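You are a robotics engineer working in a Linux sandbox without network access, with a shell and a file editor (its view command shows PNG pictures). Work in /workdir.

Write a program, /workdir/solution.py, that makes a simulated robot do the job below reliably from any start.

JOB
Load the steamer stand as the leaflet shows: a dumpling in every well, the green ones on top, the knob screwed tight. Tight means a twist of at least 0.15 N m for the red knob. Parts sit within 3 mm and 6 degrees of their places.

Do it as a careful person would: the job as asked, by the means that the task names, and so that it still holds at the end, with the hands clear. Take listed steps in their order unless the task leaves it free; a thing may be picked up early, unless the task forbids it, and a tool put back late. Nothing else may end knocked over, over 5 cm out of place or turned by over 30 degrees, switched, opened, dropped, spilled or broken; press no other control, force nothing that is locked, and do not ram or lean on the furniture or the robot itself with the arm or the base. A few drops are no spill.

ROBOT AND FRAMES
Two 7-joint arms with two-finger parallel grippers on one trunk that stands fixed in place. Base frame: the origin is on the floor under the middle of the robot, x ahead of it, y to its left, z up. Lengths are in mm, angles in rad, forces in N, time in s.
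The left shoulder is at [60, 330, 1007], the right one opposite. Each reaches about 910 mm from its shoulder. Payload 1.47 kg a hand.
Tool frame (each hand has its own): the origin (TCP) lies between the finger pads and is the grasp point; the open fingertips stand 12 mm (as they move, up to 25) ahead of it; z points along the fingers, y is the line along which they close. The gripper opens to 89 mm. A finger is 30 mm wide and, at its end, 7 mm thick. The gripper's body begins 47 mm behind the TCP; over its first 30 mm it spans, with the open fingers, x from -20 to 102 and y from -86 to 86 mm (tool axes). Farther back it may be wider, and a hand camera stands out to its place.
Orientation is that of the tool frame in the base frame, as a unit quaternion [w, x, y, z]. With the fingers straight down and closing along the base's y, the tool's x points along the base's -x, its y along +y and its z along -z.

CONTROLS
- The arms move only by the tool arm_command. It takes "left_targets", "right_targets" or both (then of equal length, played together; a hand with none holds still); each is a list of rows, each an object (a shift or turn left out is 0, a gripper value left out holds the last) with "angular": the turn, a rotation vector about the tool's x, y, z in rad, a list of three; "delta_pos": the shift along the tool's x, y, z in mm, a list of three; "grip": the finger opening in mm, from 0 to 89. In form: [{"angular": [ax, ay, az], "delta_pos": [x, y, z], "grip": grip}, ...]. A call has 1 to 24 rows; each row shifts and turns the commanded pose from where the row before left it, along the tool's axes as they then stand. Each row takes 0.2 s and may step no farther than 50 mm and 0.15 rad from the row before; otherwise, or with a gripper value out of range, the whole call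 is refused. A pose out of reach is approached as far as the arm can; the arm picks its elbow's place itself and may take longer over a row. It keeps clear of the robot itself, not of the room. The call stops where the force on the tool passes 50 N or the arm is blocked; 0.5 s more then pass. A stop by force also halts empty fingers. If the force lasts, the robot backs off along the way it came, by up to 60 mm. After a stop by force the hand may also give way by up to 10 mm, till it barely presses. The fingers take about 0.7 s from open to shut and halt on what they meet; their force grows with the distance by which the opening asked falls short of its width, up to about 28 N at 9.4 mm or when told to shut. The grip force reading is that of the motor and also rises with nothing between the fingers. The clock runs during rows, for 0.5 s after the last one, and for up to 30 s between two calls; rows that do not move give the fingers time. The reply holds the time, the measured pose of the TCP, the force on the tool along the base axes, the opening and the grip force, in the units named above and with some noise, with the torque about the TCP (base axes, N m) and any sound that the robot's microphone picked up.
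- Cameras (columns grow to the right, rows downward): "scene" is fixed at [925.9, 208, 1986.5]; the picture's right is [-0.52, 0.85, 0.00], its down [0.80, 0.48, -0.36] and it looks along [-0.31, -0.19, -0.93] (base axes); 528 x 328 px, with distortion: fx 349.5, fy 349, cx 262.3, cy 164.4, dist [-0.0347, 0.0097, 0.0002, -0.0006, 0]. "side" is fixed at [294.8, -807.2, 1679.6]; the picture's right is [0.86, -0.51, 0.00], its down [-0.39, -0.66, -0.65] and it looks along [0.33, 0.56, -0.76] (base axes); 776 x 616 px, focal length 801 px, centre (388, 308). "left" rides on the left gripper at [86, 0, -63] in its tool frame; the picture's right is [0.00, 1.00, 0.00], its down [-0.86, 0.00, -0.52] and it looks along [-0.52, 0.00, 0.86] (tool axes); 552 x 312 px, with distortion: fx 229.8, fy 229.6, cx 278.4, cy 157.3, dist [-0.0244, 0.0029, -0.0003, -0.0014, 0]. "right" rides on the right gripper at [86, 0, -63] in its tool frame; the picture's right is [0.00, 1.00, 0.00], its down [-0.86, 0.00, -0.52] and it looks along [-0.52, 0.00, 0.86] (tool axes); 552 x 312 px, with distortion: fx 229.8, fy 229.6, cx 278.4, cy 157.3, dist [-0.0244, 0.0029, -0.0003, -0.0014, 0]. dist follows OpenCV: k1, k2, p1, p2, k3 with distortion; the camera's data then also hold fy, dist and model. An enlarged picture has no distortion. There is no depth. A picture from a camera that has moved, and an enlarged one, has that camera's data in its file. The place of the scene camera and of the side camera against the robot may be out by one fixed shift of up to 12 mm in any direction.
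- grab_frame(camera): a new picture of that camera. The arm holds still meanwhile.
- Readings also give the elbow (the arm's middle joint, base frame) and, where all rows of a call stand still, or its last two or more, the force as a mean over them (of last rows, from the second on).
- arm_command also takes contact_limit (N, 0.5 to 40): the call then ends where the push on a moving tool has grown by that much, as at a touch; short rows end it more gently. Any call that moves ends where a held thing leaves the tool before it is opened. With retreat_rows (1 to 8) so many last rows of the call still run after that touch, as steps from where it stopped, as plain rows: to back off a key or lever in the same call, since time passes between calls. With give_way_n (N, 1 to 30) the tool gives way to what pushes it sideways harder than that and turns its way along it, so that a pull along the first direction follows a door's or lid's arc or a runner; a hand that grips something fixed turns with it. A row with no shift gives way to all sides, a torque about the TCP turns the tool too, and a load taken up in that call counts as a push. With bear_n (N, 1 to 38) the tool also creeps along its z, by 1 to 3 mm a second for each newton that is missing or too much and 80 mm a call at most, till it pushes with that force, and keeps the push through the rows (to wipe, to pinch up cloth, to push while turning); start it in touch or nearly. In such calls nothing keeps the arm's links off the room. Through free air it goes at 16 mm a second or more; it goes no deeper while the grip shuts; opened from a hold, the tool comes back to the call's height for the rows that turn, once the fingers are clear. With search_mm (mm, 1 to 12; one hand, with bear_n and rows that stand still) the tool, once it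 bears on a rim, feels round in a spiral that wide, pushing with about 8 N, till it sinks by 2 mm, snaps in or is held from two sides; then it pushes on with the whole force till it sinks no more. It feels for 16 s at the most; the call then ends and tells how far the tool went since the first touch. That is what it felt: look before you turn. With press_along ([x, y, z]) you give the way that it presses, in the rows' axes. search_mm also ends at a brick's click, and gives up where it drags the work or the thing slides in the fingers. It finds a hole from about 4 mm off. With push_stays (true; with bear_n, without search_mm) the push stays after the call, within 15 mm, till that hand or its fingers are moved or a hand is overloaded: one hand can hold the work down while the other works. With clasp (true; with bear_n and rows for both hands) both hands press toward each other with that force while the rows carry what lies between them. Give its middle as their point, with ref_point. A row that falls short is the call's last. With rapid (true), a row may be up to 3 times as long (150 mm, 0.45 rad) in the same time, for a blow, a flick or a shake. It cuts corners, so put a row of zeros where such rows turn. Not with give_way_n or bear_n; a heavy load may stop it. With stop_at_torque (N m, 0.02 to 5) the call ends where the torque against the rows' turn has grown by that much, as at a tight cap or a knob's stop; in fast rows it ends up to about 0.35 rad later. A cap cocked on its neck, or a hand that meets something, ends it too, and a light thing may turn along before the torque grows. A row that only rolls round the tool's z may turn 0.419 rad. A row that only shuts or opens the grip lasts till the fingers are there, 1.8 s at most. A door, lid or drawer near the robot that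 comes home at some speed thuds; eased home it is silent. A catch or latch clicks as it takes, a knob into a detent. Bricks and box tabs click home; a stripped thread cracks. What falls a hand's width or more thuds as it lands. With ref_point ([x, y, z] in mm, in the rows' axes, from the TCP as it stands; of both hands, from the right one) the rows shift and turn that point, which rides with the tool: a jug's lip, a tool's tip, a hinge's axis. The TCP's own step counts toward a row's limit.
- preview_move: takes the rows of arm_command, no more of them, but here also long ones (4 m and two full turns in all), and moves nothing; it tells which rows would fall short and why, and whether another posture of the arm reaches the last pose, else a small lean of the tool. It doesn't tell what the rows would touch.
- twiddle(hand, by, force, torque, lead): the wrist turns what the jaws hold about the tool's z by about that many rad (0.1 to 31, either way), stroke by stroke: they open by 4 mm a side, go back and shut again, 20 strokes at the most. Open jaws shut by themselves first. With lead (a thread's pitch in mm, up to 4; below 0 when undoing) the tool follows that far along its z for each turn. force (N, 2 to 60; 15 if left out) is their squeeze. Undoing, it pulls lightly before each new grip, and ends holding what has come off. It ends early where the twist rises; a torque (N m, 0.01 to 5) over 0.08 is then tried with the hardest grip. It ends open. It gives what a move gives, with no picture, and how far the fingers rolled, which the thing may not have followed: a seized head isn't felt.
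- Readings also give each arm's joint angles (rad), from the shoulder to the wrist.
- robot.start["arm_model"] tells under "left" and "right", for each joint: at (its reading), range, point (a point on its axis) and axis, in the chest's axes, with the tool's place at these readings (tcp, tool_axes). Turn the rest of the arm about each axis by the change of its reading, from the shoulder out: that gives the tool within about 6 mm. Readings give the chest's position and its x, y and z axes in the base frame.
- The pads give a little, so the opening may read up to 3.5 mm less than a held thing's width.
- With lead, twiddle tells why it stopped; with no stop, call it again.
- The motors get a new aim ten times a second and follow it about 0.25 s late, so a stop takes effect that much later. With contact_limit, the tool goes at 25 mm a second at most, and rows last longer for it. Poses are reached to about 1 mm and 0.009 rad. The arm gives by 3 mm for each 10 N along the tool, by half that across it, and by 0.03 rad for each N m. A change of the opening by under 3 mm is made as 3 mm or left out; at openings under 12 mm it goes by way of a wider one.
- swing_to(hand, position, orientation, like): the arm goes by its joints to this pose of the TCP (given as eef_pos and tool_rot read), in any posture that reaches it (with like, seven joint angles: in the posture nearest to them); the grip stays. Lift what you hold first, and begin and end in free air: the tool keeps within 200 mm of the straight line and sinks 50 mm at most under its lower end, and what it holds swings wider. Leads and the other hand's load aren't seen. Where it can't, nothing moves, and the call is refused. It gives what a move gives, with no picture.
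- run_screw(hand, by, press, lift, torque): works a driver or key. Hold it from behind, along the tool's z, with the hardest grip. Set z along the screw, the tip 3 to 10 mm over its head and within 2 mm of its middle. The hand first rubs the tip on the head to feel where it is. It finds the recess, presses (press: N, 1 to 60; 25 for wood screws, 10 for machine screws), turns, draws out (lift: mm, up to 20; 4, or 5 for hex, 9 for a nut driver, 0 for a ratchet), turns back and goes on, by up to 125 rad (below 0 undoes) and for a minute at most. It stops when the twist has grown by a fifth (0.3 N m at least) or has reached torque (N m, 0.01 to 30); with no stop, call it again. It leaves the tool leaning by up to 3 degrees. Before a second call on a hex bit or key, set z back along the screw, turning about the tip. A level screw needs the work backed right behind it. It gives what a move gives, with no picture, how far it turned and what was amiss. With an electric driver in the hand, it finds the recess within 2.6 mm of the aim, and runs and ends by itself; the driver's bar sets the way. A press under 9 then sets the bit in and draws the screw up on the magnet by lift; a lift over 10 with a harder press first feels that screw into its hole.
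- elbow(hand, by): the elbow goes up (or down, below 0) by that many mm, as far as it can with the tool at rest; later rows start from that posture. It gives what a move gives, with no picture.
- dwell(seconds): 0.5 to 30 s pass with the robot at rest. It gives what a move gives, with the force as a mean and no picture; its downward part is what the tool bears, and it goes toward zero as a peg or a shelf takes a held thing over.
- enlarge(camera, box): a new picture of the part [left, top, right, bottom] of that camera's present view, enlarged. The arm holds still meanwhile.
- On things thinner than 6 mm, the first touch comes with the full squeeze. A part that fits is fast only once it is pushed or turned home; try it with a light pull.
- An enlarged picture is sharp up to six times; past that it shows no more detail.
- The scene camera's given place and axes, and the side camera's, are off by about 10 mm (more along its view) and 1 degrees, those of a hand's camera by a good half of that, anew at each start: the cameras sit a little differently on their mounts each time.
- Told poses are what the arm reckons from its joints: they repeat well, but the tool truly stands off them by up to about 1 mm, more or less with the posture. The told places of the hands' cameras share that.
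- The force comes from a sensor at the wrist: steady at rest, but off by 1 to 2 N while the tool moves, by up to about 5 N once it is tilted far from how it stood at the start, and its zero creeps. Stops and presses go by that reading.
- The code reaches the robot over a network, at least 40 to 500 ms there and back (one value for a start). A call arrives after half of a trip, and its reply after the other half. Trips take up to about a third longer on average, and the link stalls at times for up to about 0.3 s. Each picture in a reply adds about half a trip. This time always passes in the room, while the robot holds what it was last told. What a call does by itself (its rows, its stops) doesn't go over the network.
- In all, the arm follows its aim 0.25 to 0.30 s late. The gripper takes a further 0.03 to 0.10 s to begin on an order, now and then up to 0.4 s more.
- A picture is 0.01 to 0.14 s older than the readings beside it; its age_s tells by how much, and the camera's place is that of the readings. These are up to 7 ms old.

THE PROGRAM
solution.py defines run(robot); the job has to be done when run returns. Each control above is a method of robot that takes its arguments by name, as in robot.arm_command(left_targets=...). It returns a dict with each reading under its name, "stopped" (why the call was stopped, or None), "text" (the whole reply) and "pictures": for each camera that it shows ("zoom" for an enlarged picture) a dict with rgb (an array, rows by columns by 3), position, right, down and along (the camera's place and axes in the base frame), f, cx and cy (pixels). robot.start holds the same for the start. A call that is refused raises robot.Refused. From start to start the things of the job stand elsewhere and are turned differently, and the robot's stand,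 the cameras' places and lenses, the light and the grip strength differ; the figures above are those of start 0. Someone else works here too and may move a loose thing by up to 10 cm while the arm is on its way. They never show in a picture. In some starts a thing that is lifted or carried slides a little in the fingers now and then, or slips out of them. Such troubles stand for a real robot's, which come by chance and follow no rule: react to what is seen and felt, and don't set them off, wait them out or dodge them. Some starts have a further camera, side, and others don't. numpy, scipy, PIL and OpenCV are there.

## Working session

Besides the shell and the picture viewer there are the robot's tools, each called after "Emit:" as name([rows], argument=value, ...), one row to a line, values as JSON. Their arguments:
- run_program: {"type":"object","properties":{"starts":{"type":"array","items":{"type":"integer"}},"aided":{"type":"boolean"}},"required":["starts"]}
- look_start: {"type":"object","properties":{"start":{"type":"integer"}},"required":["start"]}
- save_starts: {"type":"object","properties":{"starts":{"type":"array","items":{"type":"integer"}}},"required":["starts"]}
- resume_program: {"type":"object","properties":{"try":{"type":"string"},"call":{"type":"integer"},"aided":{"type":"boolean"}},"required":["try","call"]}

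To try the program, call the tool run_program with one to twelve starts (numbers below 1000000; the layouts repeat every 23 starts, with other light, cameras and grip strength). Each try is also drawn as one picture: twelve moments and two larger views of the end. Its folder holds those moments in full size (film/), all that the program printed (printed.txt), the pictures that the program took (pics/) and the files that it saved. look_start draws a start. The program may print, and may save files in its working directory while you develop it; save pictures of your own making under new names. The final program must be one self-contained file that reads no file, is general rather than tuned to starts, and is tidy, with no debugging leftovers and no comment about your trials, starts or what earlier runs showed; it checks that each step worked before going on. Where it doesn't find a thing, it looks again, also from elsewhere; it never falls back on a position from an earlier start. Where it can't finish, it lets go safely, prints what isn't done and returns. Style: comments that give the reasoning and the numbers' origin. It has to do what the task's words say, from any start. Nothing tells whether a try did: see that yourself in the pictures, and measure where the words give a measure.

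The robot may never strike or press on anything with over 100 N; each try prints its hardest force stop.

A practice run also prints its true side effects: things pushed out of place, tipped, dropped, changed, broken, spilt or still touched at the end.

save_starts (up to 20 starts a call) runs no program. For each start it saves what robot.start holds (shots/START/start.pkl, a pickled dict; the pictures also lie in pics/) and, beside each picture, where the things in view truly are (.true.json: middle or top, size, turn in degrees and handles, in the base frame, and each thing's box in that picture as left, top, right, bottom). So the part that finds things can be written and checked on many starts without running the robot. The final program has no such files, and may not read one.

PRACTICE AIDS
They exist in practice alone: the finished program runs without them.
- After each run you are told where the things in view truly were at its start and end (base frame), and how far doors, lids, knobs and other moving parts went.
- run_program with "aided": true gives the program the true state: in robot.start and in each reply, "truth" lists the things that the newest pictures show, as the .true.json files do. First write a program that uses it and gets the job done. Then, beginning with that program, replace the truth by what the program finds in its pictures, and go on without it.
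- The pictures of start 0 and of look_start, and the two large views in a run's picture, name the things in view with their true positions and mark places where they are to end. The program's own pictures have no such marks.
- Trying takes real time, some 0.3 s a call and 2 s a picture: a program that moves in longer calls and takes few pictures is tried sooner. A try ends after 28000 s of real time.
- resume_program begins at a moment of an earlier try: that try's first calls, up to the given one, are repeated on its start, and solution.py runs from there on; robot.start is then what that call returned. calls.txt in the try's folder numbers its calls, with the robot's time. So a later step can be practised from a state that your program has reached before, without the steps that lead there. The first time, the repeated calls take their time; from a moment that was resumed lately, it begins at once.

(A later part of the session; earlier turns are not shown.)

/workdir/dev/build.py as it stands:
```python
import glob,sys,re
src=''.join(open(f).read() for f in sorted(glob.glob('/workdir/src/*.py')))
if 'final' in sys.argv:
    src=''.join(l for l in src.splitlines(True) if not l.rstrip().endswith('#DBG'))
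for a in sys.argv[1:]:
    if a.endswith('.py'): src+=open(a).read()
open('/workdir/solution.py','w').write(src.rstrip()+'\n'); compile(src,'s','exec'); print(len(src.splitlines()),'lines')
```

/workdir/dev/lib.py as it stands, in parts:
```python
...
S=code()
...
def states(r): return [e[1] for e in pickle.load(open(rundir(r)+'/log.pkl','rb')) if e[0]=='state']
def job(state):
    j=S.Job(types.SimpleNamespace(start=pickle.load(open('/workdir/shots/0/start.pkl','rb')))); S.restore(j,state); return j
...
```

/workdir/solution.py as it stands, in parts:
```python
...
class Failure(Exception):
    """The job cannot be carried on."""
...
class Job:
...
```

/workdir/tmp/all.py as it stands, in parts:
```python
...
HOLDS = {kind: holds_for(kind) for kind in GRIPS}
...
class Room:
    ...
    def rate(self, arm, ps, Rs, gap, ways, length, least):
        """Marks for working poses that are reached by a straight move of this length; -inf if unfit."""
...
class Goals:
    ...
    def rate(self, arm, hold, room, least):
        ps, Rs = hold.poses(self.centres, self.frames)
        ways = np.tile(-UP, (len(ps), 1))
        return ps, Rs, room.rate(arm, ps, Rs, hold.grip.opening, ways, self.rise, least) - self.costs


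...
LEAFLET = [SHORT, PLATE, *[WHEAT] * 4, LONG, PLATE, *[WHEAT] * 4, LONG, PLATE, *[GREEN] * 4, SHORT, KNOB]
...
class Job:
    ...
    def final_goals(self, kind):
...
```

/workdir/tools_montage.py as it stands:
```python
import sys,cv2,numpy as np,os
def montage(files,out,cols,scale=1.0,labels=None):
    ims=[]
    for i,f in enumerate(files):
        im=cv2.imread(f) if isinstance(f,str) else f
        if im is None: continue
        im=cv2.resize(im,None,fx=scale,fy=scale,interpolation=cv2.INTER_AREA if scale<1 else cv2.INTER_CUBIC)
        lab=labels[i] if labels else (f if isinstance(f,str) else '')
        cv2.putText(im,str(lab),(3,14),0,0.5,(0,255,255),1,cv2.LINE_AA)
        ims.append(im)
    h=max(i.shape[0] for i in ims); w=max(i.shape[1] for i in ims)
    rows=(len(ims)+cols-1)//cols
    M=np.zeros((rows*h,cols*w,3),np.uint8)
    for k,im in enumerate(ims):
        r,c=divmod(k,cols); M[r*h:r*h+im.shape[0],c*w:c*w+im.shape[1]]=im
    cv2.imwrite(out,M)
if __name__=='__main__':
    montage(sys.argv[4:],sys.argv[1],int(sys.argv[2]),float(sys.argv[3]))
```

View /workdir/tmp/m1.png

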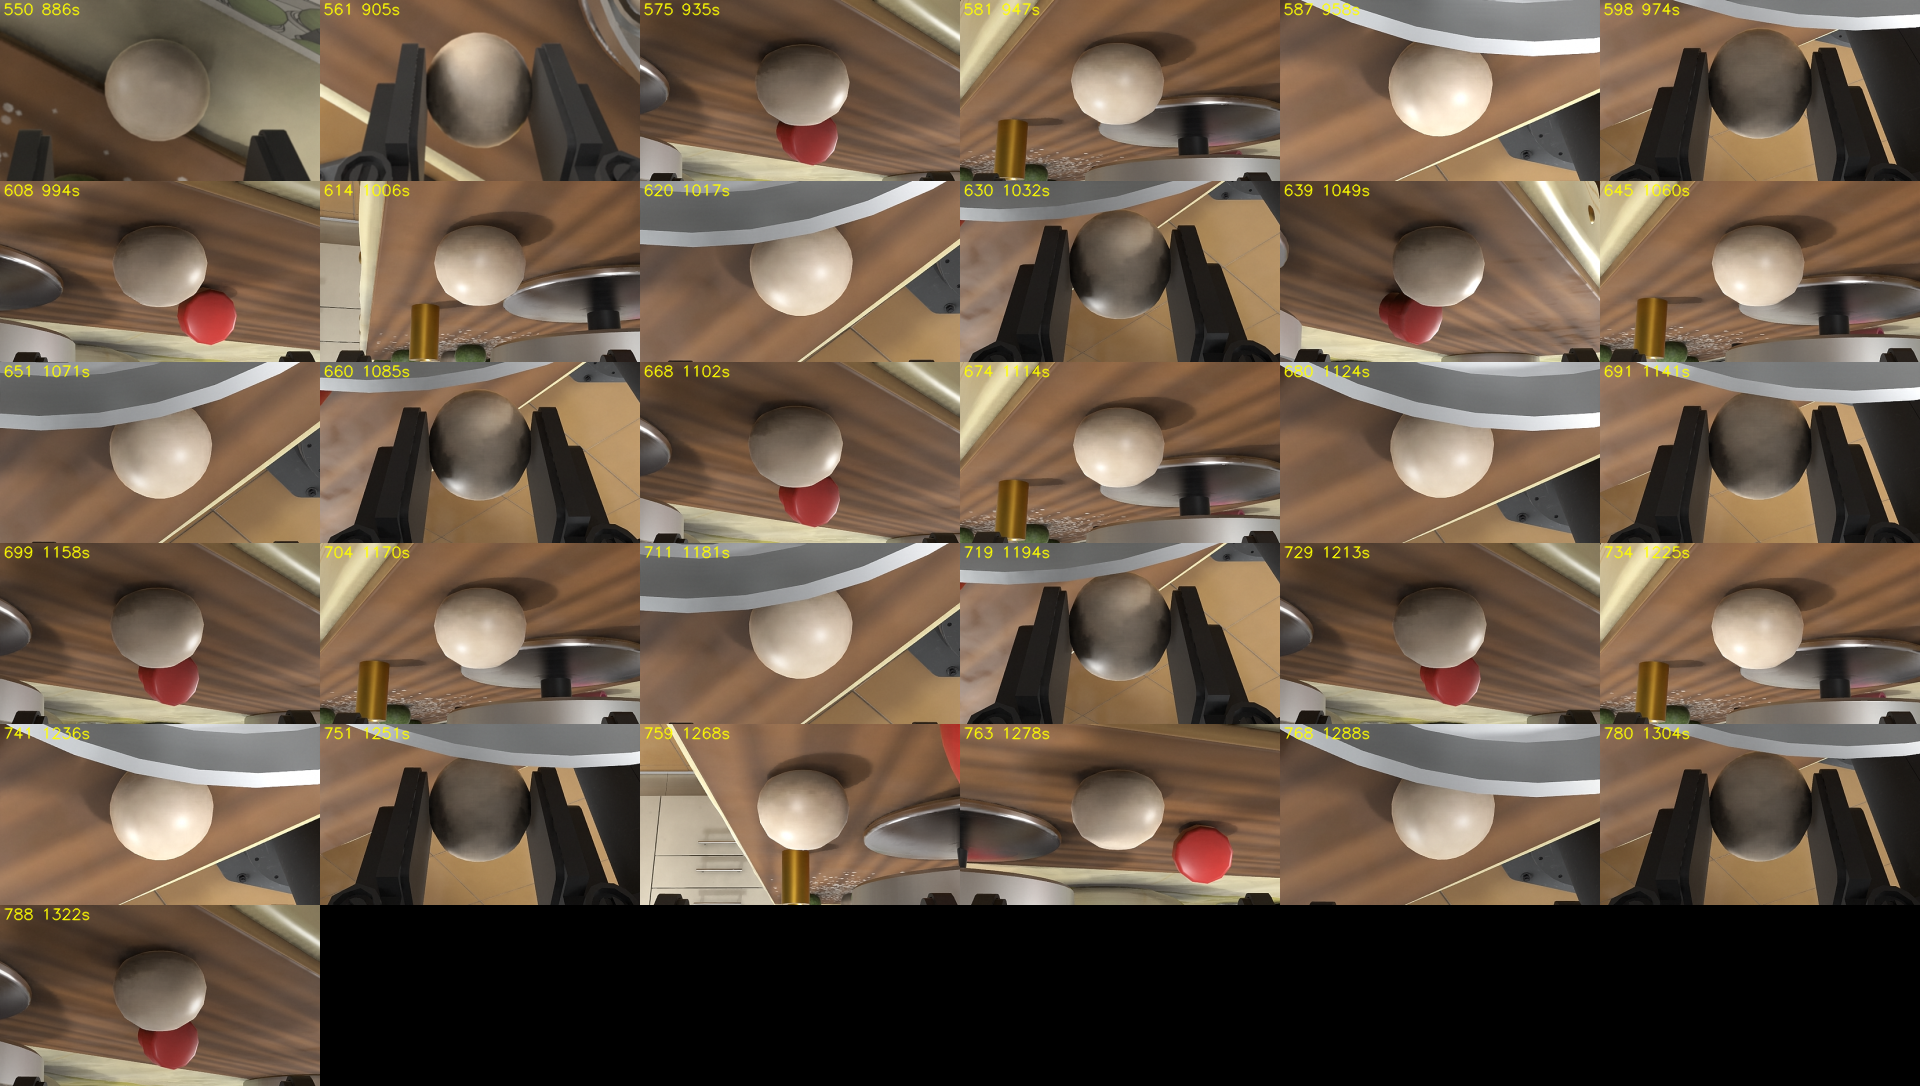

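```bash
cd /workdir && sed -n 1,95p src/g_job.py; cat src/f_plan.py
```

```text
# ----------------------------------------------------------------------------------------------
# The job
# ----------------------------------------------------------------------------------------------
LEAFLET = [SHORT, PLATE, *[WHEAT] * 4, LONG, PLATE, *[WHEAT] * 4, LONG, PLATE, *[GREEN] * 4, SHORT, KNOB]
TWIST = 0.2            # N m: midway between the 0.15 asked for and the 0.25 at which the loaded stand turns along
ATTEMPTS = 24          # for each step; a dumpling that lies on its top takes four even if all goes well
TURNS = np.arange(0, 360, 15)
WHOLE, CLEAR = [0, 0, 552, 312], [140, 40, 416, 196]      # a hand camera's view, and the part free of fingers
SCAN = [(151, (100, 300, 500)), (15, (600, 400, 200, 0)), (-131, (100, 300, 500))]     # that part lies 58 mm ahead


class Job:
    def __init__(self, robot):
        self.robot = robot
        self.arms = [Arm(robot, "left"), Arm(robot, "right")]
        self.table = Table()
        self.loose = []            # the parts that are still to be put on
        self.phantoms = []         # parts that a close look did not bear out: moved since, or flour or print
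        self.stand = None
        self.home = None           # the stand in its own place, while it has been carried aside
        self.load = []             # the parts on the stand, in order
        self.stale = True          # whether things may lie otherwise than is known
        self.plan = None           # the last plan on which a part was picked up
        self.rng = np.random.default_rng(0)

    # ---- the state of the stand ----
    @property
    def tier(self):
        """The topmost plate on the stand."""
        return next((thing for thing in self.load[::-1] if thing.kind is PLATE), None)

    def wanted(self, kind):
        return LEAFLET[len(self.load):].count(kind)

    def seat(self, kind):
        """A part of this kind as it would sit next on the rod.  The leaflet has the wells on the diagonals."""
        height = sum(HUB if t.kind is PLATE else t.kind.height for t in self.load if t.kind not in DUMPLINGS)
        yaw = bearing(self.tier.frame[:, 0]) if self.tier else 45.0
        return standing(kind, self.stand.centre, BOARD_Z + FOOT.height + height, yaw)

    def empty_wells(self):
        filled = [t.centre for t in self.load if t.kind in DUMPLINGS and t.centre[2] > self.tier.centre[2]]
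        return [well for well in self.tier.place(WELLS) if all(apart(well, centre) > 20 for centre in filled)]

    def shift_stand(self, point, yaw=0.0):
        R = turn(UP, yaw)
        shift = (point - R @ self.stand.centre) * [1, 1, 0]
        self.stand, *self.load = (thing.carried(shift, R) for thing in (self.stand, *self.load))

    def room(self, without=None):
        return Room(self.table, [thing for thing in (self.stand, *self.load, *self.loose) if thing is not without])

    # ---- getting about ----
    def park(self, arm):
        self.let_go(arm)
        self.climb(arm)
        arm.retire()

    def make_way(self, arm):
        """Before an arm sets out: the other one steps aside, and a posture that has flipped over is undone."""
        self.park(self.arms[arm is self.arms[0]])
        if arm.flipped:
            self.park(arm)

    def climb(self, arm):
        """Up to where the hand passes over the rod."""
        if arm.p[2] < ROD_TOP + 45:
            self.travel(arm, arm.tucked(np.r_[min(arm.p[0], self.stand.centre[0] + 60), arm.p[1], 1010], arm.R), arm.R)

    def travel(self, arm, p, R, opening=None):
        """To a pose by a way that clears all that is known to stand about."""
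        gap = arm.gap if opening is None else opening
        if gap < arm.gap - 3:
            arm.grip(opening)
        room, step = self.room(), 49
        legs = room.route(arm, p, R, arm.boxes(gap))
        if arm.held:
            legs, step = room.kept_low(arm, legs, arm.boxes(gap)), 30
        for leg in legs:
            last = leg is legs[-1]
            if last or np.linalg.norm(leg[0][-1] - arm.p) > 1 or not np.allclose(leg[1][-1], arm.R, atol=0.01):
                arm.follow(*leg, step=step, rest=2 * last, grip=opening if leg is not legs[0] else None)
            if leg is legs[1]:
                arm.lift_elbow()

    def overhead(self, arm, x, y, slant=0.0):
        """The camera 340 mm over this place on the board: the fingers then clear the rod by 45 mm."""
        arm.fly(*arm.camera.pose_for(np.array([x, y, BOARD_Z + 340]), 0, 180, slant))

    # ---- looking round ----
    def get_bearings(self):
        """Calibrate the cameras and find the board."""
        views = []
        for arm in self.arms:
            arm.retire()
# ----------------------------------------------------------------------------------------------
# Choosing how to hold a part and how to get there
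# ----------------------------------------------------------------------------------------------
@dataclass
class Grip:
    top: float          # height above the part's foot up to which its sides are parallel enough to hold
    bites: tuple        # how far below that the fingertips may reach
    waist: float        # the height at which it is widest
    width: float        # the gap that reads while it is held
    closed: float       # the opening to ask for
    opening: float      # the opening that passes it


# A dumpling dents from 7 N on; an opening of 34 mm squeezes it with about 2 N.
GRIPS = {**dict.fromkeys(DUMPLINGS, Grip(16, (8, 6), 12.5, 34.8, 34, 46)),
         SHORT: Grip(22, (12, 9, 6), 11, 19, 0, 28), LONG: Grip(38, (15, 10, 6), 19, 19, 0, 28),
         KNOB: Grip(28.5, (12, 8), 23, 30.5, 0, 40), PLATE: Grip(17, (12,), 17, 6, 0, 14)}
ROD_GRIP = Grip(ROD.height, (14,), 0, 7.5, 0, 24)
ROOMY = 6.0        # clearance beyond which more is no better: three times the error of eye and arm together
CLEARANCES = (4, 2, 0.5, -1.5)      # what is settled for, in turn; the hand's model is 1.5 mm oversize
BACK = 70.0        # how far short of its goal the hand halts to look
LOW = 45.0         # how high parts are carried: just over the tallest one, since what falls from high up rolls far


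@dataclass(eq=False)
class Hold:
    """A way to hold a part: the fingers close across its axis and lean by `pitch` against it."""
    pitch: float
    height: float       # where the fingertips cross the axis, above the part's centre
    spot: tuple         # that place in the tool frame
    cost: float
    grip: Grip
    endwise: bool = False       # the fingers close along its axis instead

    def poses(self, centres, frames):
        R = frames @ attitude(0, self.pitch) @ turn(UP, 90 * self.endwise)
        return centres + self.height * frames[..., 2] - R @ self.spot, R


def holds_for(kind):
    """The holds worth trying, the plainest and firmest first."""
    grip = GRIPS[kind]
    tip = fingertip(grip.width)
    if kind is PLATE:       # by the rim, on either side of the hand
        return [Hold(0, grip.top - grip.bites[0] - kind.height / 2, (0, side * 72, tip), 0, grip) for side in (1, -1)]
    holds = []
    for pitch in (0, 10, -10, 20, -20, 28, -28, 34, -36, 40, -44, -52, -60):
        for bite in grip.bites:
            for x in (0, 5, -5, 10, -10):
                # The pad touches along the axis, from the fingertip to the part's top or the pad's side.
                length = min(bite, (14 - x * np.sign(pitch)) / max(abs(math.sin(math.radians(pitch))), 0.01))
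                if length >= 5:
                    cost = abs(pitch) / 25 + (x / 10) ** 2 + 2 * (1 - length / grip.bites[0])
                    holds.append(Hold(pitch, grip.top - bite - kind.height / 2, (x, 0, tip), cost, grip))
    if kind is KNOB:        # far up the fingers, for a rod at the end of the arm's reach
        holds += [Hold(0, grip.top - bite - kind.height / 2, (0, 0, tip), bite / 40, grip) for bite in (18, 24)]
    # A part that has fallen over can also be taken round its waist, from any side, to be turned.
    for pitch in (side * angle for angle in (50, 60, 71, 90, 105, 120, 135, 159, 180) for side in (1, -1)):
        for depth, x in (7, 0), (4, 0), (5, 7), (5, -7):
            cost = 2.5 + (7 - depth) / 4 + abs(x) / 14
            holds.append(Hold(pitch, grip.waist - kind.height / 2, (x, 0, tip - depth), cost, grip))
            if kind in SPACERS and x * pitch > 0 and abs(pitch) < 140:      # or by one end, if the other is hemmed in
                holds.append(Hold(pitch, kind.height / 2 - 5, (x, 0, tip - depth), 4, grip))
    if kind not in DUMPLINGS:       # or between its ends, if something lies close along its side
        ends = replace(grip, width=kind.height - 1, opening=kind.height + 6)
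        for x, depth, lean in product((0, 8, -8, 13, -13), (5, 2), (0, 5, -5)):
            cost = 5 + abs(x) / 14 - depth / 5 + abs(lean) / 10
            holds.append(Hold(90 + lean, 0, (x, 0, fingertip(ends.width) - depth), cost, ends, True))
    return sorted(holds, key=lambda hold: hold.cost)


HOLDS = {kind: holds_for(kind) for kind in GRIPS}


def within(columns, low, high):
    return ((columns > low) & (columns < high)).all(-2)


class Room:
    """Answers how much room an arm has in given poses."""

    def __init__(self, table, things):
        self.table = table
        self.points = np.concatenate([table.furniture, table.rim] + [t.place(t.kind.shell) for t in things])
        self.columns = np.ascontiguousarray(self.points.T, np.float32)

    def clearance(self, arm, ps, Rs, boxes, enough=ROOMY):
        """For each pose, the least distance from these boxes to anything, up to `enough`."""
        tips = ps[:, None] + corners(boxes).reshape(-1, 3) @ np.swapaxes(Rs, 1, 2)
        # Heights are known better than outlines, so the table may come 3 mm closer.
        least = np.minimum((tips[..., 2] - self.table.floor(tips, 3)).min(1) + 3, enough)
        low, high = (boxes[:, k::2].T[..., None].astype(np.float32) for k in (0, 1))
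        for start in range(0, len(ps), 24):
            part = slice(start, start + 24)
            span = tips[part].reshape(-1, 3).T[..., None]
            points = self.columns[:, within(self.columns, span.min(1) - enough, span.max(1) + enough)]
            local = np.swapaxes(Rs[part], 1, 2).astype(np.float32) @ (points - ps[part, :, None].astype(np.float32))
            pose, index = np.nonzero(within(local, low.min(1) - enough, high.max(1) + enough))
            local = np.ascontiguousarray(local[pose, :, index].T)[:, None]
            out = np.maximum(low - local, local - high)
            distance = np.sqrt(np.square(np.maximum(out, 0)).sum(0)) + np.minimum(out.max(0), 0)
            np.minimum.at(least, start + pose, distance.min(0))
        # The wrist and the forearm that rises from it, as two balls.
        wrist = arm.wrist(ps, Rs)
        for centre in wrist, wrist + 110 * unit(unit((arm.shoulder - wrist) * [1, 1, 0]) + 0.6 * UP):
            least = np.minimum(least, self.tall.query(centre, distance_upper_bound=100)[0] - 68)
        return least

    @cached_property
    def tall(self):
        return cKDTree(self.points[self.points[:, 2] > BOARD_Z + 50])

    def hidden(self, thing, eye):
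        """The share of a thing that other things hide from an eye."""
        sight = unit(thing.centre - eye)
        offsets = self.points - thing.centre
        offsets = offsets[(offsets @ sight < -5) & (self.points[:, 2] > BOARD_Z)]
        across = (offsets - np.outer(offsets @ sight, sight)) @ swing(sight)[:, :2]
        cells = np.floor(across[np.linalg.norm(across, axis=1) < 22] / 8)
        return min(len(np.unique(cells, axis=0)) / 24, 1)

    def rate(self, arm, ps, Rs, gap, ways, length, least):
        """Marks for working poses that are reached by a straight move of this length; -inf if unfit."""
        slack = np.minimum(arm.slack(ps, Rs), arm.slack(ps - length * ways, Rs))
        roll, wrist = arm.roll_room(ps, Rs), arm.wrist(ps, Rs)
        fit = (slack > 4) & (roll > 25) & (Rs[:, 2, 2] < -0.4) & arm.clear_of_trunk(wrist)
        room = np.full(len(ps), ROOMY)
        for back in np.r_[0, np.arange(12, length, 24), length]:
            if fit.any():
                clearance = self.clearance(arm, (ps - back * ways)[fit], Rs[fit], hand_boxes(gap))
                room[fit] = np.minimum(room[fit], clearance)
                fit &= room >= least
        return np.where(fit, room - ROOMY + np.minimum(slack / 40 - 1, 0) + np.minimum(roll / 70 - 1, 0), -np.inf)

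    def route(self, arm, p, R, boxes):
        """Three legs to a pose (up, across and down), as low as leaves 12 mm of room on the way."""
        ends = self.clearance(arm, np.array([arm.p, p]), np.array([arm.R, R]), boxes, 12)
        best = (-np.inf, None)
        for level in np.arange(max(arm.p[2], p[2]), 1130, 25):
            for lean in 0, 1:      # straight up and down, or else along the fingers
                over = [q + (level - q[2]) * (r[:, 2] / r[2, 2] if lean else UP) for q, r in ((arm.p, arm.R), (p, R))]
                over = [arm.tucked(q, r) for q, r in zip(over, (arm.R, R))]
                ps, Rs = arm.sweep((over[0], arm.R), arm.present_twist(), over[1], R)
                legs = [(np.linspace(arm.p, over[0], 8), np.array([arm.R] * 8)), (arm.tucked(ps, Rs), Rs),
                        (np.linspace(over[1], p, 8), np.array([R] * 8))]
                # Close by either end, the room that is there has to do.
                gone = [np.linalg.norm(ps - q, axis=1) for q in (arm.p, p)]
                needs = [min(ends[0], 5) - 1, np.minimum(np.minimum(*(e - 1 + d / 4 for e, d in zip(ends, gone))), 12),
                         min(ends[1], 5) - 1]
                spare = min((self.clearance(arm, *leg, boxes, 12) - need).min() for leg, need in zip(legs, needs))
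                if spare >= 0:
                    return legs
                best = max(best, (spare, legs), key=lambda pair: pair[0])
        if best[0] < -8:
            raise Trouble("no free way for the hand")
        return best[1]

    def gate(self, arm, p, R, boxes):
        """The place from which to go level to a pose beside the rod, so that the way there is lowest."""
        def summit(q):
            try:
                return self.route(arm, q, R, boxes)[1][0][0, 2]
            except Trouble:
                return np.inf

        needs = np.minimum(self.clearance(arm, p[None], R[None], boxes, 10) - 1 + np.linspace(0, 100, 11) / 8, 10)
        gates = [q for q in p + ring(100, 18) if arm.slack(q, R) > 8 and arm.clear_of_trunk(arm.wrist(q, R))
                 and (self.clearance(arm, np.linspace(p, q, 11), np.array([R] * 11), boxes, 10) >= needs).all()]
        return min([p] + sorted(gates, key=lambda q: np.linalg.norm(q - arm.p))[:6], key=summit)

    def kept_low(self, arm, legs, boxes):
        """These legs, no higher anywhere than they need be."""
        ps, Rs = (np.concatenate(column) for column in zip(*legs))
        hanging = -(Rs[:, 2] @ corners(boxes).reshape(-1, 3).T).min(1)
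        limit = np.maximum(min(ps[0, 2], ps[-1, 2]), BOARD_Z + LOW + hanging)
        need = 12 + arm.held.kind.radius / 4        # the part may have slid or drooped
        z, free = ps[:, 2].copy(), np.pad(np.ones(len(ps) - 2, bool), 1)
        while (free := free & (z > limit)).any():
            lower = np.maximum(z - 15, limit)
            free[free] = self.clearance(arm, np.c_[ps[:, :2], lower][free], Rs[free], boxes, need) >= need
            z[free] = lower[free]
        # One climb and one descent, two poses early and late since rows cut corners.
        z = np.minimum(np.maximum.accumulate(z), np.maximum.accumulate(z[::-1])[::-1])
        ps[:, 2] = np.minimum(ps[:, 2], ndimage.maximum_filter1d(z, 5))
        ends = np.cumsum([len(leg[0]) for leg in legs[:-1]])
        return list(zip(np.split(ps, ends), np.split(Rs, ends)))


class Goals:
    """Poses in which a part may be let go: every place with every frame.  The hand comes down by `rise`."""

    def __init__(self, places, frames, rise, final):
        rows = [(place + UP * lift, frame, cost + more) for place, cost in places for frame, lift, more in frames]
        self.centres, self.frames, self.costs = map(np.array, zip(*rows))
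        self.rise, self.final = rise, final

    def rate(self, arm, hold, room, least):
        ps, Rs = hold.poses(self.centres, self.frames)
        ways = np.tile(-UP, (len(ps), 1))
        return ps, Rs, room.rate(arm, ps, Rs, hold.grip.opening, ways, self.rise, least) - self.costs


@dataclass(eq=False)
class Plan:
    arm: Arm
    thing: Thing
    hold: Hold
    pick: tuple         # the tool's pose at the part
    way: np.ndarray     # the direction in which it gets there
    goal: Thing         # the part as it is to be let go
    R: np.ndarray       # the tool's orientation there
    final: bool         # whether that is on the stand
    mark: float


def plan_move(arm, thing, room, goals, least, rng):
    """The best way for an arm to take a part to one of the goals with `least` mm of room, or None."""
    grasps = thing.frame @ turn(UP, np.arange(45, 360, 90) if thing.kind is PLATE else np.arange(0, 360, 15))
    if thing.kind is not PLATE and tilt_of(thing.axis) > 10:       # so that some grasps close exactly level
        grasps = turn(UP, bearing(thing.axis)) @ turn((0, 1, 0), tilt_of(thing.axis)) @ turn(UP, np.arange(0, 360, 15))
    if thing.kind in SPACERS:                                       # either end may go up
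        grasps = np.concatenate([grasps, grasps @ turn((1, 0, 0), 180)])
    best = None
    for hold in HOLDS[thing.kind]:
        if best and best.mark > -hold.cost - goals.costs.min() - 0.4:
            break
        if goals.final and thing.kind is KNOB and (hold.pitch or hold.spot[0]):     # it has to turn about the tool's z
            continue
        ps, Rs = hold.poses(thing.centre, grasps)
        ways = np.concatenate([np.tile(-UP, (len(ps), 1)), Rs[:, :, 2]])
        ps, Rs = np.concatenate([ps, ps]), np.concatenate([Rs, Rs])
        picks = room.rate(arm, ps, Rs, hold.grip.opening, ways, BACK, least)
        picks += (0.1 + thing.misses) * (rng.random(len(ps)) - 1) - 0.2 * (1 + ways[:, 2] > 0.01)
        if picks.max() == -np.inf or best and best.mark > picks.max() - hold.cost - goals.costs.min():
            continue
        qs, Qs, places = goals.rate(arm, hold, room, max(least, 2))
        # Among equals, the pair with the least turn of the wrist between them.
        marks = picks[:, None] + places - abs(arm.twist(ps, Rs)[:, None] - arm.twist(qs, Qs)) / 600 - hold.cost
        i, j = np.unravel_index(marks.argmax(), marks.shape)
        if marks[i, j] > (best.mark if best else -np.inf):
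            goal = Thing(thing.kind, goals.centres[j], goals.frames[j])
            best = Plan(arm, thing, hold, (ps[i], Rs[i]), ways[i], goal, Qs[j], goals.final, marks[i, j])
    return best


def redirect(plan, room, goals):
    """The plan with another goal for the part in the hand, or None."""
    _, Qs, marks = goals.rate(plan.arm, plan.hold, room, 2)
    j = marks.argmax()
    goal = Thing(plan.thing.kind, goals.centres[j], goals.frames[j])
    return replace(plan, goal=goal, R=Qs[j], final=goals.final) if marks[j] > -np.inf else None
```

```bash
cd /workdir && ls -t dev | head -60 | tr '\n' ' '; echo; cat dev/stop2.py; sed -n 1,60p dev/lib.py; grep -n "LOG\b\|def dbg\|pickle" src/a_basics.py src/g_job.py | grep -v "LOG.append(('fit'" | cut -c1-260 | head -20
```

```text
z6.py z5.py z4.py stop2.py z3.py z2.py z1.py m1.py t9.py t2.py resume.py y1.py h4.py h3.py e22.py t8.py t7.py t6.py e21.py t5.py t4.py t3.py r5.py e20.py t1.py s1.py r4.py r3.py r2.py r1.py w2.py w1.py k1.py i8.py lib.py i7.py i6.py i5.py i4.py i3.py pol.py i2.py i1.py insp.py ed.py prof.py k2.py map2.py f3.py f2.py f1.py map.py build.py h2.py fits.py h1.py d6.py d5.py d1.py d4.py 

_attempt = Job.attempt
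def _short(self, kind):
    if len(self.load) >= 2: raise Failure("probe ends")
    return _attempt(self, kind)
Job.attempt = _short
import sys,glob,json,pickle,types,os
sys.path.insert(0,'/workdir')
from tools_montage import montage
import numpy as np, cv2
def code():
    m=types.ModuleType('sol'); sys.modules['sol']=m
    src=''.join(open(f).read() for f in sorted(glob.glob('/workdir/src/*.py')))
    open('/workdir/tmp/all.py','w').write(src)
    exec(compile(src,'/workdir/tmp/all.py','exec'),m.__dict__); return m
S=code()
def rundir(r):
    return r if os.path.isdir(r) else sorted(glob.glob(f'/workdir/runs/{r}*'))[0]
def load(r,only=None):
    "views of a run"
    d=rundir(r); L=pickle.load(open(d+'/log.pkl','rb')); files=sorted(glob.glob(d+'/pics/*_zoom.png'),key=lambda f:int(os.path.basename(f).split('_')[0])); V=[]
    for n,(e,f) in enumerate(zip([e[1] for e in L if e[0]=='pic'],files)):
        if only is not None and n not in only: V.append(None); continue
        pic=json.load(open(f[:-3]+'json')); pic['rgb']=cv2.imread(f)[...,::-1].copy()
        cam=types.SimpleNamespace(told_place=e['told'],place=e['place'],axes=e['axes'],tint=e.get('tint',np.array([.3,-.3,4.4])),pad_give=1.5)
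        v=S.View(pic,cam,e['gap']); v.meta=e; v.n=n; V.append(v)
    for e in L:
        if e[0]=='cover' and e[1]<len(V) and V[e[1]] is not None: V[e[1]].covered=cv2.imdecode(e[2],0).astype(np.float32)
    return V,L
def bgr(v): return v.picture['rgb'][...,::-1].copy()
def truth(start):
    T={}
    for f in glob.glob(f'/workdir/shots/{start%23}/pics/*.true.json'):
        for t in json.load(open(f))['things']: T[t['name'],tuple(t['centre'])]=t
    return list(T.values())

def draw(im,v,thing,col=(0,255,255),k=1):
    P,uv,n=S.outline(v,thing)
    for p in uv: cv2.circle(im,tuple((((p+.5)*k-.5)*16).round().astype(int)),10,col,-1,cv2.LINE_AA,4)
    a=(v.project(np.array([thing.centre,thing.centre+thing.axis*15]))*k).astype(int); cv2.line(im,tuple(a[0]),tuple(a[1]),col,1,cv2.LINE_AA)
    return im
RUNS=['014_start1','014_start4','014_start8','014_start10','015_start25','015_start28','015_start32','015_start41','015_start42','015_start44']
def survey(r):
    V,L=load('runs/'+r); V=[v for v in V if v.meta['by'].endswith('/run')]
    for h in('left','right'):
        W=[v for v in V if v.meta['hand']==h]; cam=W[0].camera
        for v in W: v.camera=cam
        S.measure_tint(cam,[v for v in W if v.C[0]>500])
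    return V

def states(r): return [e[1] for e in pickle.load(open(rundir(r)+'/log.pkl','rb')) if e[0]=='state']
def job(state):
    j=S.Job(types.SimpleNamespace(start=pickle.load(open('/workdir/shots/0/start.pkl','rb')))); S.restore(j,state); return j
def scans(r):
    "list of (zoom views, wide views) for each survey of a job run"
    L=pickle.load(open(rundir(r)+'/log.pkl','rb')); P=[e[1] for e in L if e[0]=='pic']
    idx=[i for i,e in enumerate(P) if e['by'].split('/')[-1] in('scan','get_bearings')]
    V,_=load(r,set(idx)); out=[]
    for i in idx:
        if not out or i-last>5: out.append(([],[]))
        last=i; out[-1][int(V[i].f<300)].append(V[i])
    for Z,W in out:
        for h in('left','right'):
            A=[v for v in Z+W if v.meta['hand']==h]
            if not A: continue
            for v in A: v.camera=A[-1].camera
src/a_basics.py:21:import pickle, time, traceback  #DBG
src/a_basics.py:23:LOG = []  #DBG
src/a_basics.py:24:def dbg(*a, **k):  #DBG
src/g_job.py:186:        LOG.append(('cover', view.n, cv2.imencode('.png', view.covered.astype(np.uint8))[1]))  #DBG
src/g_job.py:814:def dump(j): LOG.append(('state', dict(table=j.table.__dict__, loose=[pack(t) for t in j.loose], load=[pack(t) for t in j.load], stand=pack(j.stand), clock=max(a.clock for a in j.arms), arms=[({k: v for k, v in a.__dict__.items() if k not in (
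src/g_job.py:822:    T = next((e[1] for e in LOG[:-5:-1] if e[0] == 'truth'), None)  #DBG
src/g_job.py:831:        globals()['RESUME'] = pickle.load(open('/workdir/tmp/state.pkl', 'rb')); robot.start = pickle.load(open('/workdir/shots/0/start.pkl', 'rb'))  #DBG
src/g_job.py:845:    pickle.dump(LOG, open('log.pkl', 'wb')); print('real', round(time.time() - t0))  #DBG
```

```bash
cd /workdir && grep -l "final_goals" dev/*.py | xargs ls -t | head; f=$(grep -l "final_goals" dev/*.py | xargs ls -t | head -1); cat $f | head -60; grep -n "def slack" -A22 src/b_arm.py; grep -n "def hand_boxes" -A32 src/*.py
```

```text
runs
tmp
solution.py
dev
__pycache__
src
shots
pics
start0
tools_montage.py
72:    def slack(self, p, R):
73-        """How much of the arm's length is left over."""
74-        return self.STRETCH - np.linalg.norm(self.wrist(p, R) - self.shoulder, axis=-1)
75-
76-    def tucked(self, p, R, spare=3):
77-        """These places, drawn in towards the shoulder where they are out of reach."""
78-        for _ in range(3):
79-            p = p + unit((self.shoulder - p) * [1, 1, 0]) * np.maximum(spare - self.slack(p, R), 0)[..., None]
80-        return p
81-
82-    def clear_of_trunk(self, wrist):
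83-        return (wrist[..., 0] > 230) & (np.linalg.norm(wrist - self.shoulder, axis=-1) > 270)
84-
85-    def twist(self, p, R):
86-        """The tool's roll in degrees, 0..360.  Joint 7 ends at 0 and 360, where the camera faces the shoulder."""
87-        level = np.swapaxes(swing(-R[..., 2]), -1, -2) @ R
88-        return (bearing(-level[..., 0]) - bearing(p - self.shoulder)) % 360
89-
90-    def roll_room(self, p, R):
91-        """Degrees left before joint 7's end, reckoned both from above and along the tool."""
92-        to_shoulder = apply(np.swapaxes(R, -1, -2), self.shoulder - p)
93-        return np.minimum(abs(wrap(self.twist(p, R))), abs(bearing(to_shoulder)))
94-
src/b_arm.py:31:def hand_boxes(gap):
src/b_arm.py-32-    return np.concatenate([finger_boxes(gap), BODY_BOXES])
src/b_arm.py-33-
src/b_arm.py-34-
src/b_arm.py-35-class Arm:
src/b_arm.py-36-    """One arm.  Rows shift the commanded pose, so that pose is tracked here in p and R."""
src/b_arm.py-37-
src/b_arm.py-38-    # From arm_model: joint 6 lies 247 mm behind the TCP and 76 mm aside, at most 649 mm from the shoulder.
src/b_arm.py-39-    WRIST_BACK, WRIST_ASIDE, STRETCH = 247.0, 76.0, 649.0
src/b_arm.py-40-
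src/b_arm.py-41-    def __init__(self, robot, name):
src/b_arm.py-42-        self.robot, self.name = robot, name
src/b_arm.py-43-        self.side = 1 if name == "left" else -1
src/b_arm.py-44-        self.shoulder = np.array(robot.start["chest position"]) + robot.start["arm_model"][name]["point"][0]
src/b_arm.py-45-        self.read(robot.start)
src/b_arm.py-46-        self.p, self.R = self.at, self.at_R
src/b_arm.py-47-        self.rest = np.array([560.0, self.side * 600, 1030])      # above everything, where the other arm never comes
src/b_arm.py-48-        self.opening = 89.0
src/b_arm.py-49-        self.held = None       # the part in the fingers, in the tool frame
src/b_arm.py-50-        self.jaws = None       # the openings that go with it
src/b_arm.py-51-        self.way_out = None    # while it works among things, the place to which it can safely draw back
src/b_arm.py-52-        self.camera = Camera(self)
src/b_arm.py-53-
src/b_arm.py-54-    def read(self, reply):
src/b_arm.py-55-        get = lambda key: reply[f"{self.name}_{key}"]
src/b_arm.py-56-        w, x, y, z = get("tool_rot")
src/b_arm.py-57-        self.at, self.at_R = np.array(get("eef_pos"), float), Rotation.from_quat([x, y, z, w]).as_matrix()
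src/b_arm.py-58-        self.force, self.joints = np.array(get("wrist_force"), float), np.array(get("joint angles"))
src/b_arm.py-59-        self.gap, self.squeeze = get("finger_gap"), get("grasp_force")
src/b_arm.py-60-        self.clock = reply["clock"]  #DBG
src/b_arm.py-61-        if reply.get("truth"): LOG.append(('truth', reply["truth"]))  #DBG
src/b_arm.py-62-        return reply
src/b_arm.py-63-cat: runs: Is a directory
```

```bash
cd /workdir && sed -n 810,846p src/g_job.py | cut -c1-700; grep -n "dump(" src/g_job.py | cut -c1-160; grep -c "final_goals" dev/*.py | grep -v ":0"; cat dev/map2.py | head -40; sed -n 1,30p src/b_arm.py; sed -n 63,72p src/b_arm.py
```

```text
def pack(t): return t and dict(t.__dict__, kind=t.kind.name)  #DBG
def unpack(d): return d and Thing(**dict(d, kind={k.name: k for k in (*SMALL, PLATE, FOOT, ROD)}[d['kind']]))  #DBG
def dump(j): LOG.append(('state', dict(table=j.table.__dict__, loose=[pack(t) for t in j.loose], load=[pack(t) for t in j.load], stand=pack(j.stand), clock=max(a.clock for a in j.arms), arms=[({k: v for k, v in a.__dict__.items() if k not in ('robot', 'camera', 'held', 'jaws')}, {k: v for k, v in a.camera.__dict__.items() if k not in ('arm', 'lens')}, {k: v for k, v in a.camera.lens.items() if k != 'rgb'}, pack(a.held)) for a in j.arms])))  #DBG
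def restore(j, d=None):  #DBG
    d = d or globals().get('RESUME')  #DBG
    if not d: return False  #DBG
    j.table.__dict__.update(d['table']); j.loose, j.load, j.stand = [unpack(t) for t in d['loose']], [unpack(t) for t in d['load']], unpack(d['stand'])  #DBG
    for a, (A, C, lens, held) in zip(j.arms, d['arms']): a.__dict__.update(A); a.camera.__dict__.update(C); a.camera.lens = lens; a.held = unpack(held)  #DBG
    return True  #DBG
def true(t):  #DBG
    T = next((e[1] for e in LOG[:-5:-1] if e[0] == 'truth'), None)  #DBG
    if not T: return None  #DBG
    b = min(T, key=lambda b: np.linalg.norm((t.centre - b['centre'])[:2]) + .3 * abs(t.centre[2] - b['centre'][2]) + 50 * (b['name'].split()[-1] != t.kind.name.split()[-1]))  #DBG
    return b if np.linalg.norm((t.centre - b['centre'])[:2]) < 25 else None  #DBG
def off(t):  #DBG
    b = true(t)  #DBG
    return f"<{t.centre - b['centre']} {b['tilt']} {b['yaw']}>" if b else ''  #DBG
def run(robot):
    if robot.start['clock'] > 0:  #DBG
        globals()['RESUME'] = pickle.load(open('/workdir/tmp/state.pkl', 'rb')); robot.start = pickle.load(open('/workdir/shots/0/start.pkl', 'rb'))  #DBG
    job = Job(robot)
    try:
        job.work()
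        print("The stand is loaded and its knob is tight.")
    except Failure as failure:
        print(f"Not finished: {failure}.")
        print(f"Still to go on: {', '.join(kind.name for kind in LEAFLET[len(job.load):]) or 'nothing'}.")
    finally:
        job.wind_up()
def run(robot, inner=run):  #DBG
    t0 = time.time()  #DBG
    try: inner(robot)  #DBG
    except Exception: traceback.print_exc(file=__import__('sys').stdout)  #DBG
    pickle.dump(LOG, open('log.pkl', 'wb')); print('real', round(time.time() - t0))  #DBG
783:                dump(self)  #DBG
814:def dump(j): LOG.append(('state', dict(table=j.table.__dict__, loose=[pack(t) for t in j.loose], load=[pack(t) for t in j.load], stand=pack(j.stand), clock=
845:    pickle.dump(LOG, open('log.pkl', 'wb')); print('real', round(time.time() - t0))  #DBG
from map import *
import time
ims=[]
for r in sys.argv[1:]:
    Z,W=scans(r)[0]; j=job(states(r)[0]); t=time.time(); j.table.find_board(Z+W); j.table.find_furniture(Z+W,[j.stand,*j.loose]); print(len(j.table.furniture),time.time()-t); ims.append(plot(j))
montage(ims,'tmp/m2.png',1,.8,sys.argv[1:])
# ----------------------------------------------------------------------------------------------
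# The gripper's shape (tool frame) and the arms' motion
# ----------------------------------------------------------------------------------------------
def fingertip(gap):
    """Tool z of the fingertips: they swing on 55 mm links, from 25 at the most to 12 when wide open."""
    return math.sqrt(55.0 ** 2 - (gap / 2 - 9.3) ** 2) - 30.0


def finger_boxes(gap):
    """Both fingers with their links, as rows of x, y and z limits."""
    y, z = gap / 2, fingertip(gap)
    one = [(-16, 16, y, y + 6.5, z - 41, z),           # pad and blade
           (-9, 9, y + 6.5, y + 14, z - 50, z - 8),    # backing
           (-14, 14, y, y + 19, z - 70, z - 39),       # knuckle
           (-8, 8, y, y + 35, -80, z - 50),            # outer link
           (-8, 8, y, y + 52, -85, z - 60)]
    return np.array(one + [(a, b, -d, -c, e, f) for a, b, c, d, e, f in one], float)


def corners(boxes):
    return np.stack([boxes[..., [i, 2 + j, 4 + k]] for i in (0, 1) for j in (0, 1) for k in (0, 1)], -2)


BODY_BOXES = np.array([(-23, 23, -53, 53, -77, -47), (-31, 31, -53, 53, -110, -77),
                       (-39, 39, -55, 50, -200, -110), (-48, 48, -48, 48, -300, -190),
                       (-57, -33, -19, 19, -125, -82),                                   # counterweight
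                       (76, 104, -22, 22, -100, -63), (90, 114, -22, 22, -102, -75),     # camera
                       (38, 80, -9, 9, -132, -95)], float)                               # its bracket



    # ---- what the arm can do ----
    def wrist(self, p, R):
        """Joint 6's place with the arm at its longest, for one pose or a stack of them."""
        z = R[..., 2]
        foot = p - self.WRIST_BACK * z
        to_shoulder = self.shoulder - foot
        return foot + self.WRIST_ASIDE * unit(to_shoulder - (to_shoulder * z).sum(-1, keepdims=True) * z)

    def slack(self, p, R):
```

```bash
cd /workdir && cat > dev/g1.py <<'E'
"how much room the goal pose has, for every dumpling step in the logged states"
from lib import *
import time
def goalroom(j,kind):
    room=j.room(); goals=j.final_goals(kind); out=[]
    for arm in j.arms:
        for least in (6,5,4,3,2,1,0,-1):
            ok=next((h for h in S.HOLDS[kind] if abs(h.pitch)<=60 and goals.rate(arm,h,room,least)[2].max()>-np.inf),None)
            if ok: out.append((least,ok.pitch,ok.spot[0])); break
        else: out.append(None)
    return goals.centres[0].round(),out
if __name__=='__main__':
    for r in sys.argv[1:]:
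        seen=set()
        for s in states(r):
            if s['stand'] is None: continue
            n=len(s['load'])
            if n in seen or n>=len(S.LEAFLET) or S.LEAFLET[n] not in S.DUMPLINGS or n%6 not in (2,3): continue
            seen.add(n); j=job(s); t=time.time()
            print(r,n,j.stand.centre.round(),*goalroom(j,S.LEAFLET[n]),round(time.time()-t),flush=True)
E
for d in $(ls -d runs/0[34]*); do [ -f $d/log.pkl ] && s=${d##*start} && echo -n "$(basename $d)($((s%23))) "; done; echo
```

```text
031_start1(1) 031_start10(10) 031_start12(12) 031_start18(18) 031_start21(21) 031_start3(3) 031_start4(4) 031_start5(5) 031_start7(7) 031_start8(8) 032_start1(1) 032_start5(5) 033_start0(0) 033_start10(10) 033_start13(13) 033_start19(19) 033_start2(2) 033_start21(21) 033_start3(3) 033_start4(4) 033_start5(5) 033_start7(7) 034_start0(0) 034_start10(10) 034_start11(11) 034_start2(2) 034_start21(21) 034_start3(3) 034_start4(4) 034_start6(6) 034_start7(7) 034_start9(9) 035_start100(8) 035_start101(9) 035_start102(10) 035_start104(12) 035_start106(14) 035_start107(15) 035_start108(16) 035_start110(18) 035_start113(21) 035_start93(1) 036_start10(10) 036_start100(8) 036_start110(18) 036_start19(19) 036_start2(2) 036_start21(21) 036_start6(6) 036_start7(7) 036_start9(9) 036_start96(4) 037_start21(21) 038_start115(0) 038_start118(3) 038_start119(4) 038_start120(5) 038_start126(11) 038_start128(13) 038_start132(17) 038_start135(20) 038_start136(21) 038_start137(22) 039_start137(22) 040_start21(21) 041_start139(1) 041_start140(2) 041_start144(6) 041_start145(7) 041_start146(8) 041_start147(9) 041_start148(10) 041_start150(12) 041_start156(18) 041_start157(19) 042_start21(21) 045_start185(1) 045_start190(6) 046_start185(1) 046_start9(9) 
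```

```bash
cd /workdir && (timeout 500 python3 dev/g1.py 041_start157 041_start139 041_start140 041_start144 > tmp/g1a.txt 2>&1 & timeout 500 python3 dev/g1.py 041_start145 041_start146 041_start147 042_start21 > tmp/g1b.txt 2>&1; wait); cat tmp/g1a.txt tmp/g1b.txt
```

```text
041_start157 2 [628.  -9. 775.] [660.  21. 822.] [(6, 0, 0), (6, 0, 0)] 0
041_start157 3 [628.  -9. 775.] [660. -40. 822.] [(6, 0, 0), (6, 0, 0)] 0
041_start157 8 [629. -11. 775.] [660.  19. 868.] [(6, 0, 0), (6, 0, 0)] 0
041_start157 9 [629. -11. 775.] [659. -41. 868.] [(6, 0, 0), (6, 0, 0)] 0
041_start157 14 [629. -11. 775.] [659.  20. 914.] [(6, 0, 0), (6, 0, 0)] 0
041_start157 15 [629. -10. 775.] [659. -41. 913.] [(6, 0, 0), (6, 0, 0)] 0
041_start139 2 [578.  89. 775.] [607.  59. 822.] [(6, 0, 0), (6, 0, 0)] 0
041_start139 3 [578.  89. 775.] [607. 120. 822.] [(6, 0, 0), (6, -10, 0)] 1
041_start139 8 [578.  89. 775.] [608.  59. 868.] [(6, 0, 0), (6, 0, 0)] 0
041_start139 9 [578.  89. 775.] [608. 120. 868.] [(6, 0, 0), (6, 0, 0)] 0
041_start139 14 [577.  89. 775.] [608.  59. 914.] [(6, 0, 0), (6, 0, 0)] 0
041_start139 15 [577.  89. 775.] [609. 119. 914.] [(6, 0, 0), (6, 0, 0)] 0
041_start140 2 [579. -13. 775.] [609.  18. 822.] [(6, 0, 0), (6, 0, 0)] 0
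041_start140 3 [579. -13. 775.] [609. -43. 822.] [(6, 0, 0), (6, 0, 0)] 0
041_start140 8 [578. -12. 775.] [609.  18. 868.] [(6, 0, 0), (6, 0, 0)] 0
041_start140 9 [578. -12. 775.] [609. -42. 868.] [(6, 0, 0), (6, 0, 0)] 0
041_start140 14 [578. -12. 775.] [609.  19. 914.] [(6, 0, 0), (6, 0, 0)] 0
041_start140 15 [578. -12. 775.] [609. -42. 914.] [(6, 0, 0), (6, 0, 0)] 0
041_start144 2 [629.  39. 775.] [658.   9. 822.] [(6, 0, 0), (6, 0, 0)] 0
041_start144 3 [629.  39. 775.] [658.  70. 822.] [(6, 0, 0), (6, -10, 0)] 1
041_start144 8 [629.  41. 775.] [659.  10. 868.] [(6, 0, 0), (6, 0, 0)] 0
041_start144 9 [629.  41. 775.] [659.  71. 868.] [(6, 0, 0), (6, 0, 0)] 0
041_start144 14 [629.  40. 775.] [658.  10. 914.] [(6, 0, 0), (6, 0, 0)] 0
041_start144 15 [629.  40. 775.] [658.  71. 914.] [(6, 0, 0), (6, 0, 0)] 0
041_start145 2 [628.  39. 775.] [660.   8. 822.] [(6, 0, 0), (6, 0, 0)] 0
041_start145 3 [628.  39. 775.] [660.  69. 822.] [(6, 0, 0), (6, -10, 0)] 1
041_start145 8 [630.  39. 775.] [661.   8. 868.] [(6, 0, 0), (6, 0, 0)] 0
041_start145 9 [630.  39. 775.] [661.  69. 868.] [(6, 0, 0), (6, 0, 0)] 0
041_start145 14 [629.  39. 775.] [660.   9. 914.] [(6, 0, 0), (6, 0, 0)] 0
041_start145 15 [629.  39. 775.] [660.  70. 914.] [(6, 0, 0), (6, 0, 0)] 0
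041_start146 2 [629. -58. 775.] [659. -28. 822.] [(6, 0, 0), (6, 0, 0)] 0
041_start146 3 [629. -60. 775.] [659. -91. 821.] [(5, -10, 10), (6, 0, 0)] 5
041_start146 8 [630. -60. 775.] [660. -29. 868.] [(6, 0, 0), (6, 0, 0)] 0
041_start146 9 [630. -60. 775.] [660. -90. 868.] [(6, 0, -5), (6, 0, 0)] 0
041_start146 14 [630. -60. 775.] [661. -30. 914.] [(6, 0, 0), (6, 0, 0)] 0
041_start146 15 [630. -60. 775.] [660. -92. 913.] [(6, 10, 0), (6, 0, 0)] 0
041_start147 2 [579. -11. 775.] [609.  18. 822.] [(6, 0, 0), (6, 0, 0)] 0
041_start147 3 [579. -12. 775.] [609. -45. 821.] [(6, 0, 0), (6, 0, 0)] 0
041_start147 8 [580. -12. 775.] [610.  18. 868.] [(6, 0, 0), (6, 0, 0)] 0
041_start147 9 [580. -12. 775.] [610. -42. 868.] [(6, 0, 0), (6, 0, 0)] 0
041_start147 14 [580. -12. 775.] [611.  18. 914.] [(6, 0, 0), (6, 0, 0)] 0
041_start147 15 [580. -12. 775.] [611. -43. 914.] [(6, 0, 0), (6, 0, 0)] 0
```

```bash
cd /workdir && cat > dev/stop3.py <<'E'

_attempt = Job.attempt
def _short(self, kind):
    if len(self.load) >= 10 or any(t.moves > 1 for t in self.loose): raise Failure("probe ends")
    return _attempt(self, kind)
Job.attempt = _short
E
python3 dev/build.py dev/stop3.py && tail -5 solution.py
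```

```text
2242 lines
_attempt = Job.attempt
def _short(self, kind):
    if len(self.load) >= 10 or any(t.moves > 1 for t in self.loose): raise Failure("probe ends")
    return _attempt(self, kind)
Job.attempt = _short
```

Emit:
run_program(starts=[203])

```text
start 203: the program ran to its end; ended at 805 s after 447 calls; force stops 0; side effects: none; picture: runs/048_start203/film.png
truly, at the start (base frame, mm): steamer stand middle [628.0, -10.0, 853.0], turned -90.0 degrees; short spacer middle [719.0, -360.0, 780.0], turned -5.0 degrees; steamer plate middle [692.0, 509.0, 777.0], turned 175.0 degrees; wheat dumpling middle [677.0, -188.0, 783.0], turned -51.0 degrees; wheat dumpling middle [515.0, -266.0, 783.0], turned -35.0 degrees; wheat dumpling middle [523.0, -188.0, 783.0], turned 31.0 degrees; wheat dumpling middle [599.0, -332.0, 783.0], turned -67.0 degrees; long spacer middle [523.0, -72.0, 788.0], turned 155.0 degrees; steamer plate middle [566.0, 302.0, 777.0], turned -70.0 degrees; wheat dumpling middle [655.0, -483.0, 778.0], turned 95.0 degrees; wheat dumpling middle [608.0, -415.0, 783.0], turned 168.0 degrees; wheat dumpling middle [745.0, -413.0, 778.0], turned 9.0 degrees; wheat dumpling middle [609.0, -196.0, 783.0], turned -101.0 degrees; long spacer middle [523.0, 1.0, 788.0], turned -30.0 degrees; steamer plate middle [650.0, 154.0, 777.0], turned -50.0 degrees; spinach dumpling middle [536.0, -336.0, 783.0], turned -81.0 degrees
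truly, at the end (base frame, mm): steamer stand middle [627.0, -10.0, 853.0], turned -90.0 degrees; short spacer middle [719.0, -360.0, 780.0], turned -5.0 degrees; steamer plate middle [692.0, 509.0, 777.0], turned 175.0 degrees; wheat dumpling middle [658.0, 22.0, 821.0], turned -54.0 degrees; wheat dumpling middle [596.0, 22.0, 821.0], turned -14.0 degrees; wheat dumpling middle [658.0, 21.0, 867.0], turned 41.0 degrees; wheat dumpling middle [599.0, -332.0, 783.0], turned -67.0 degrees; long spacer middle [523.0, -72.0, 788.0], turned 155.0 degrees; steamer plate middle [627.0, -10.0, 857.0], turned -90.0 degrees; wheat dumpling middle [655.0, -483.0, 778.0], turned 96.0 degrees; wheat dumpling middle [597.0, -39.0, 822.0], turned -157.0 degrees; wheat dumpling middle [527.0, 65.0, 783.0], turned 16.0 degrees; wheat dumpling middle [657.0, -39.0, 821.0], turned -76.0 degrees; long spacer middle [627.0, -10.0, 830.0], turned -24.0 degrees; steamer plate middle [627.0, -9.0, 811.0], turned -90.0 degrees; spinach dumpling middle [536.0, -336.0, 783.0], turned -81.0 degrees
Not finished: probe ends.
Still to go on: wheat dumpling, wheat dumpling, wheat dumpling, long spacer, plate, green dumpling, green dumpling, green dumpling, green dumpling, short spacer, knob.
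real 743
```

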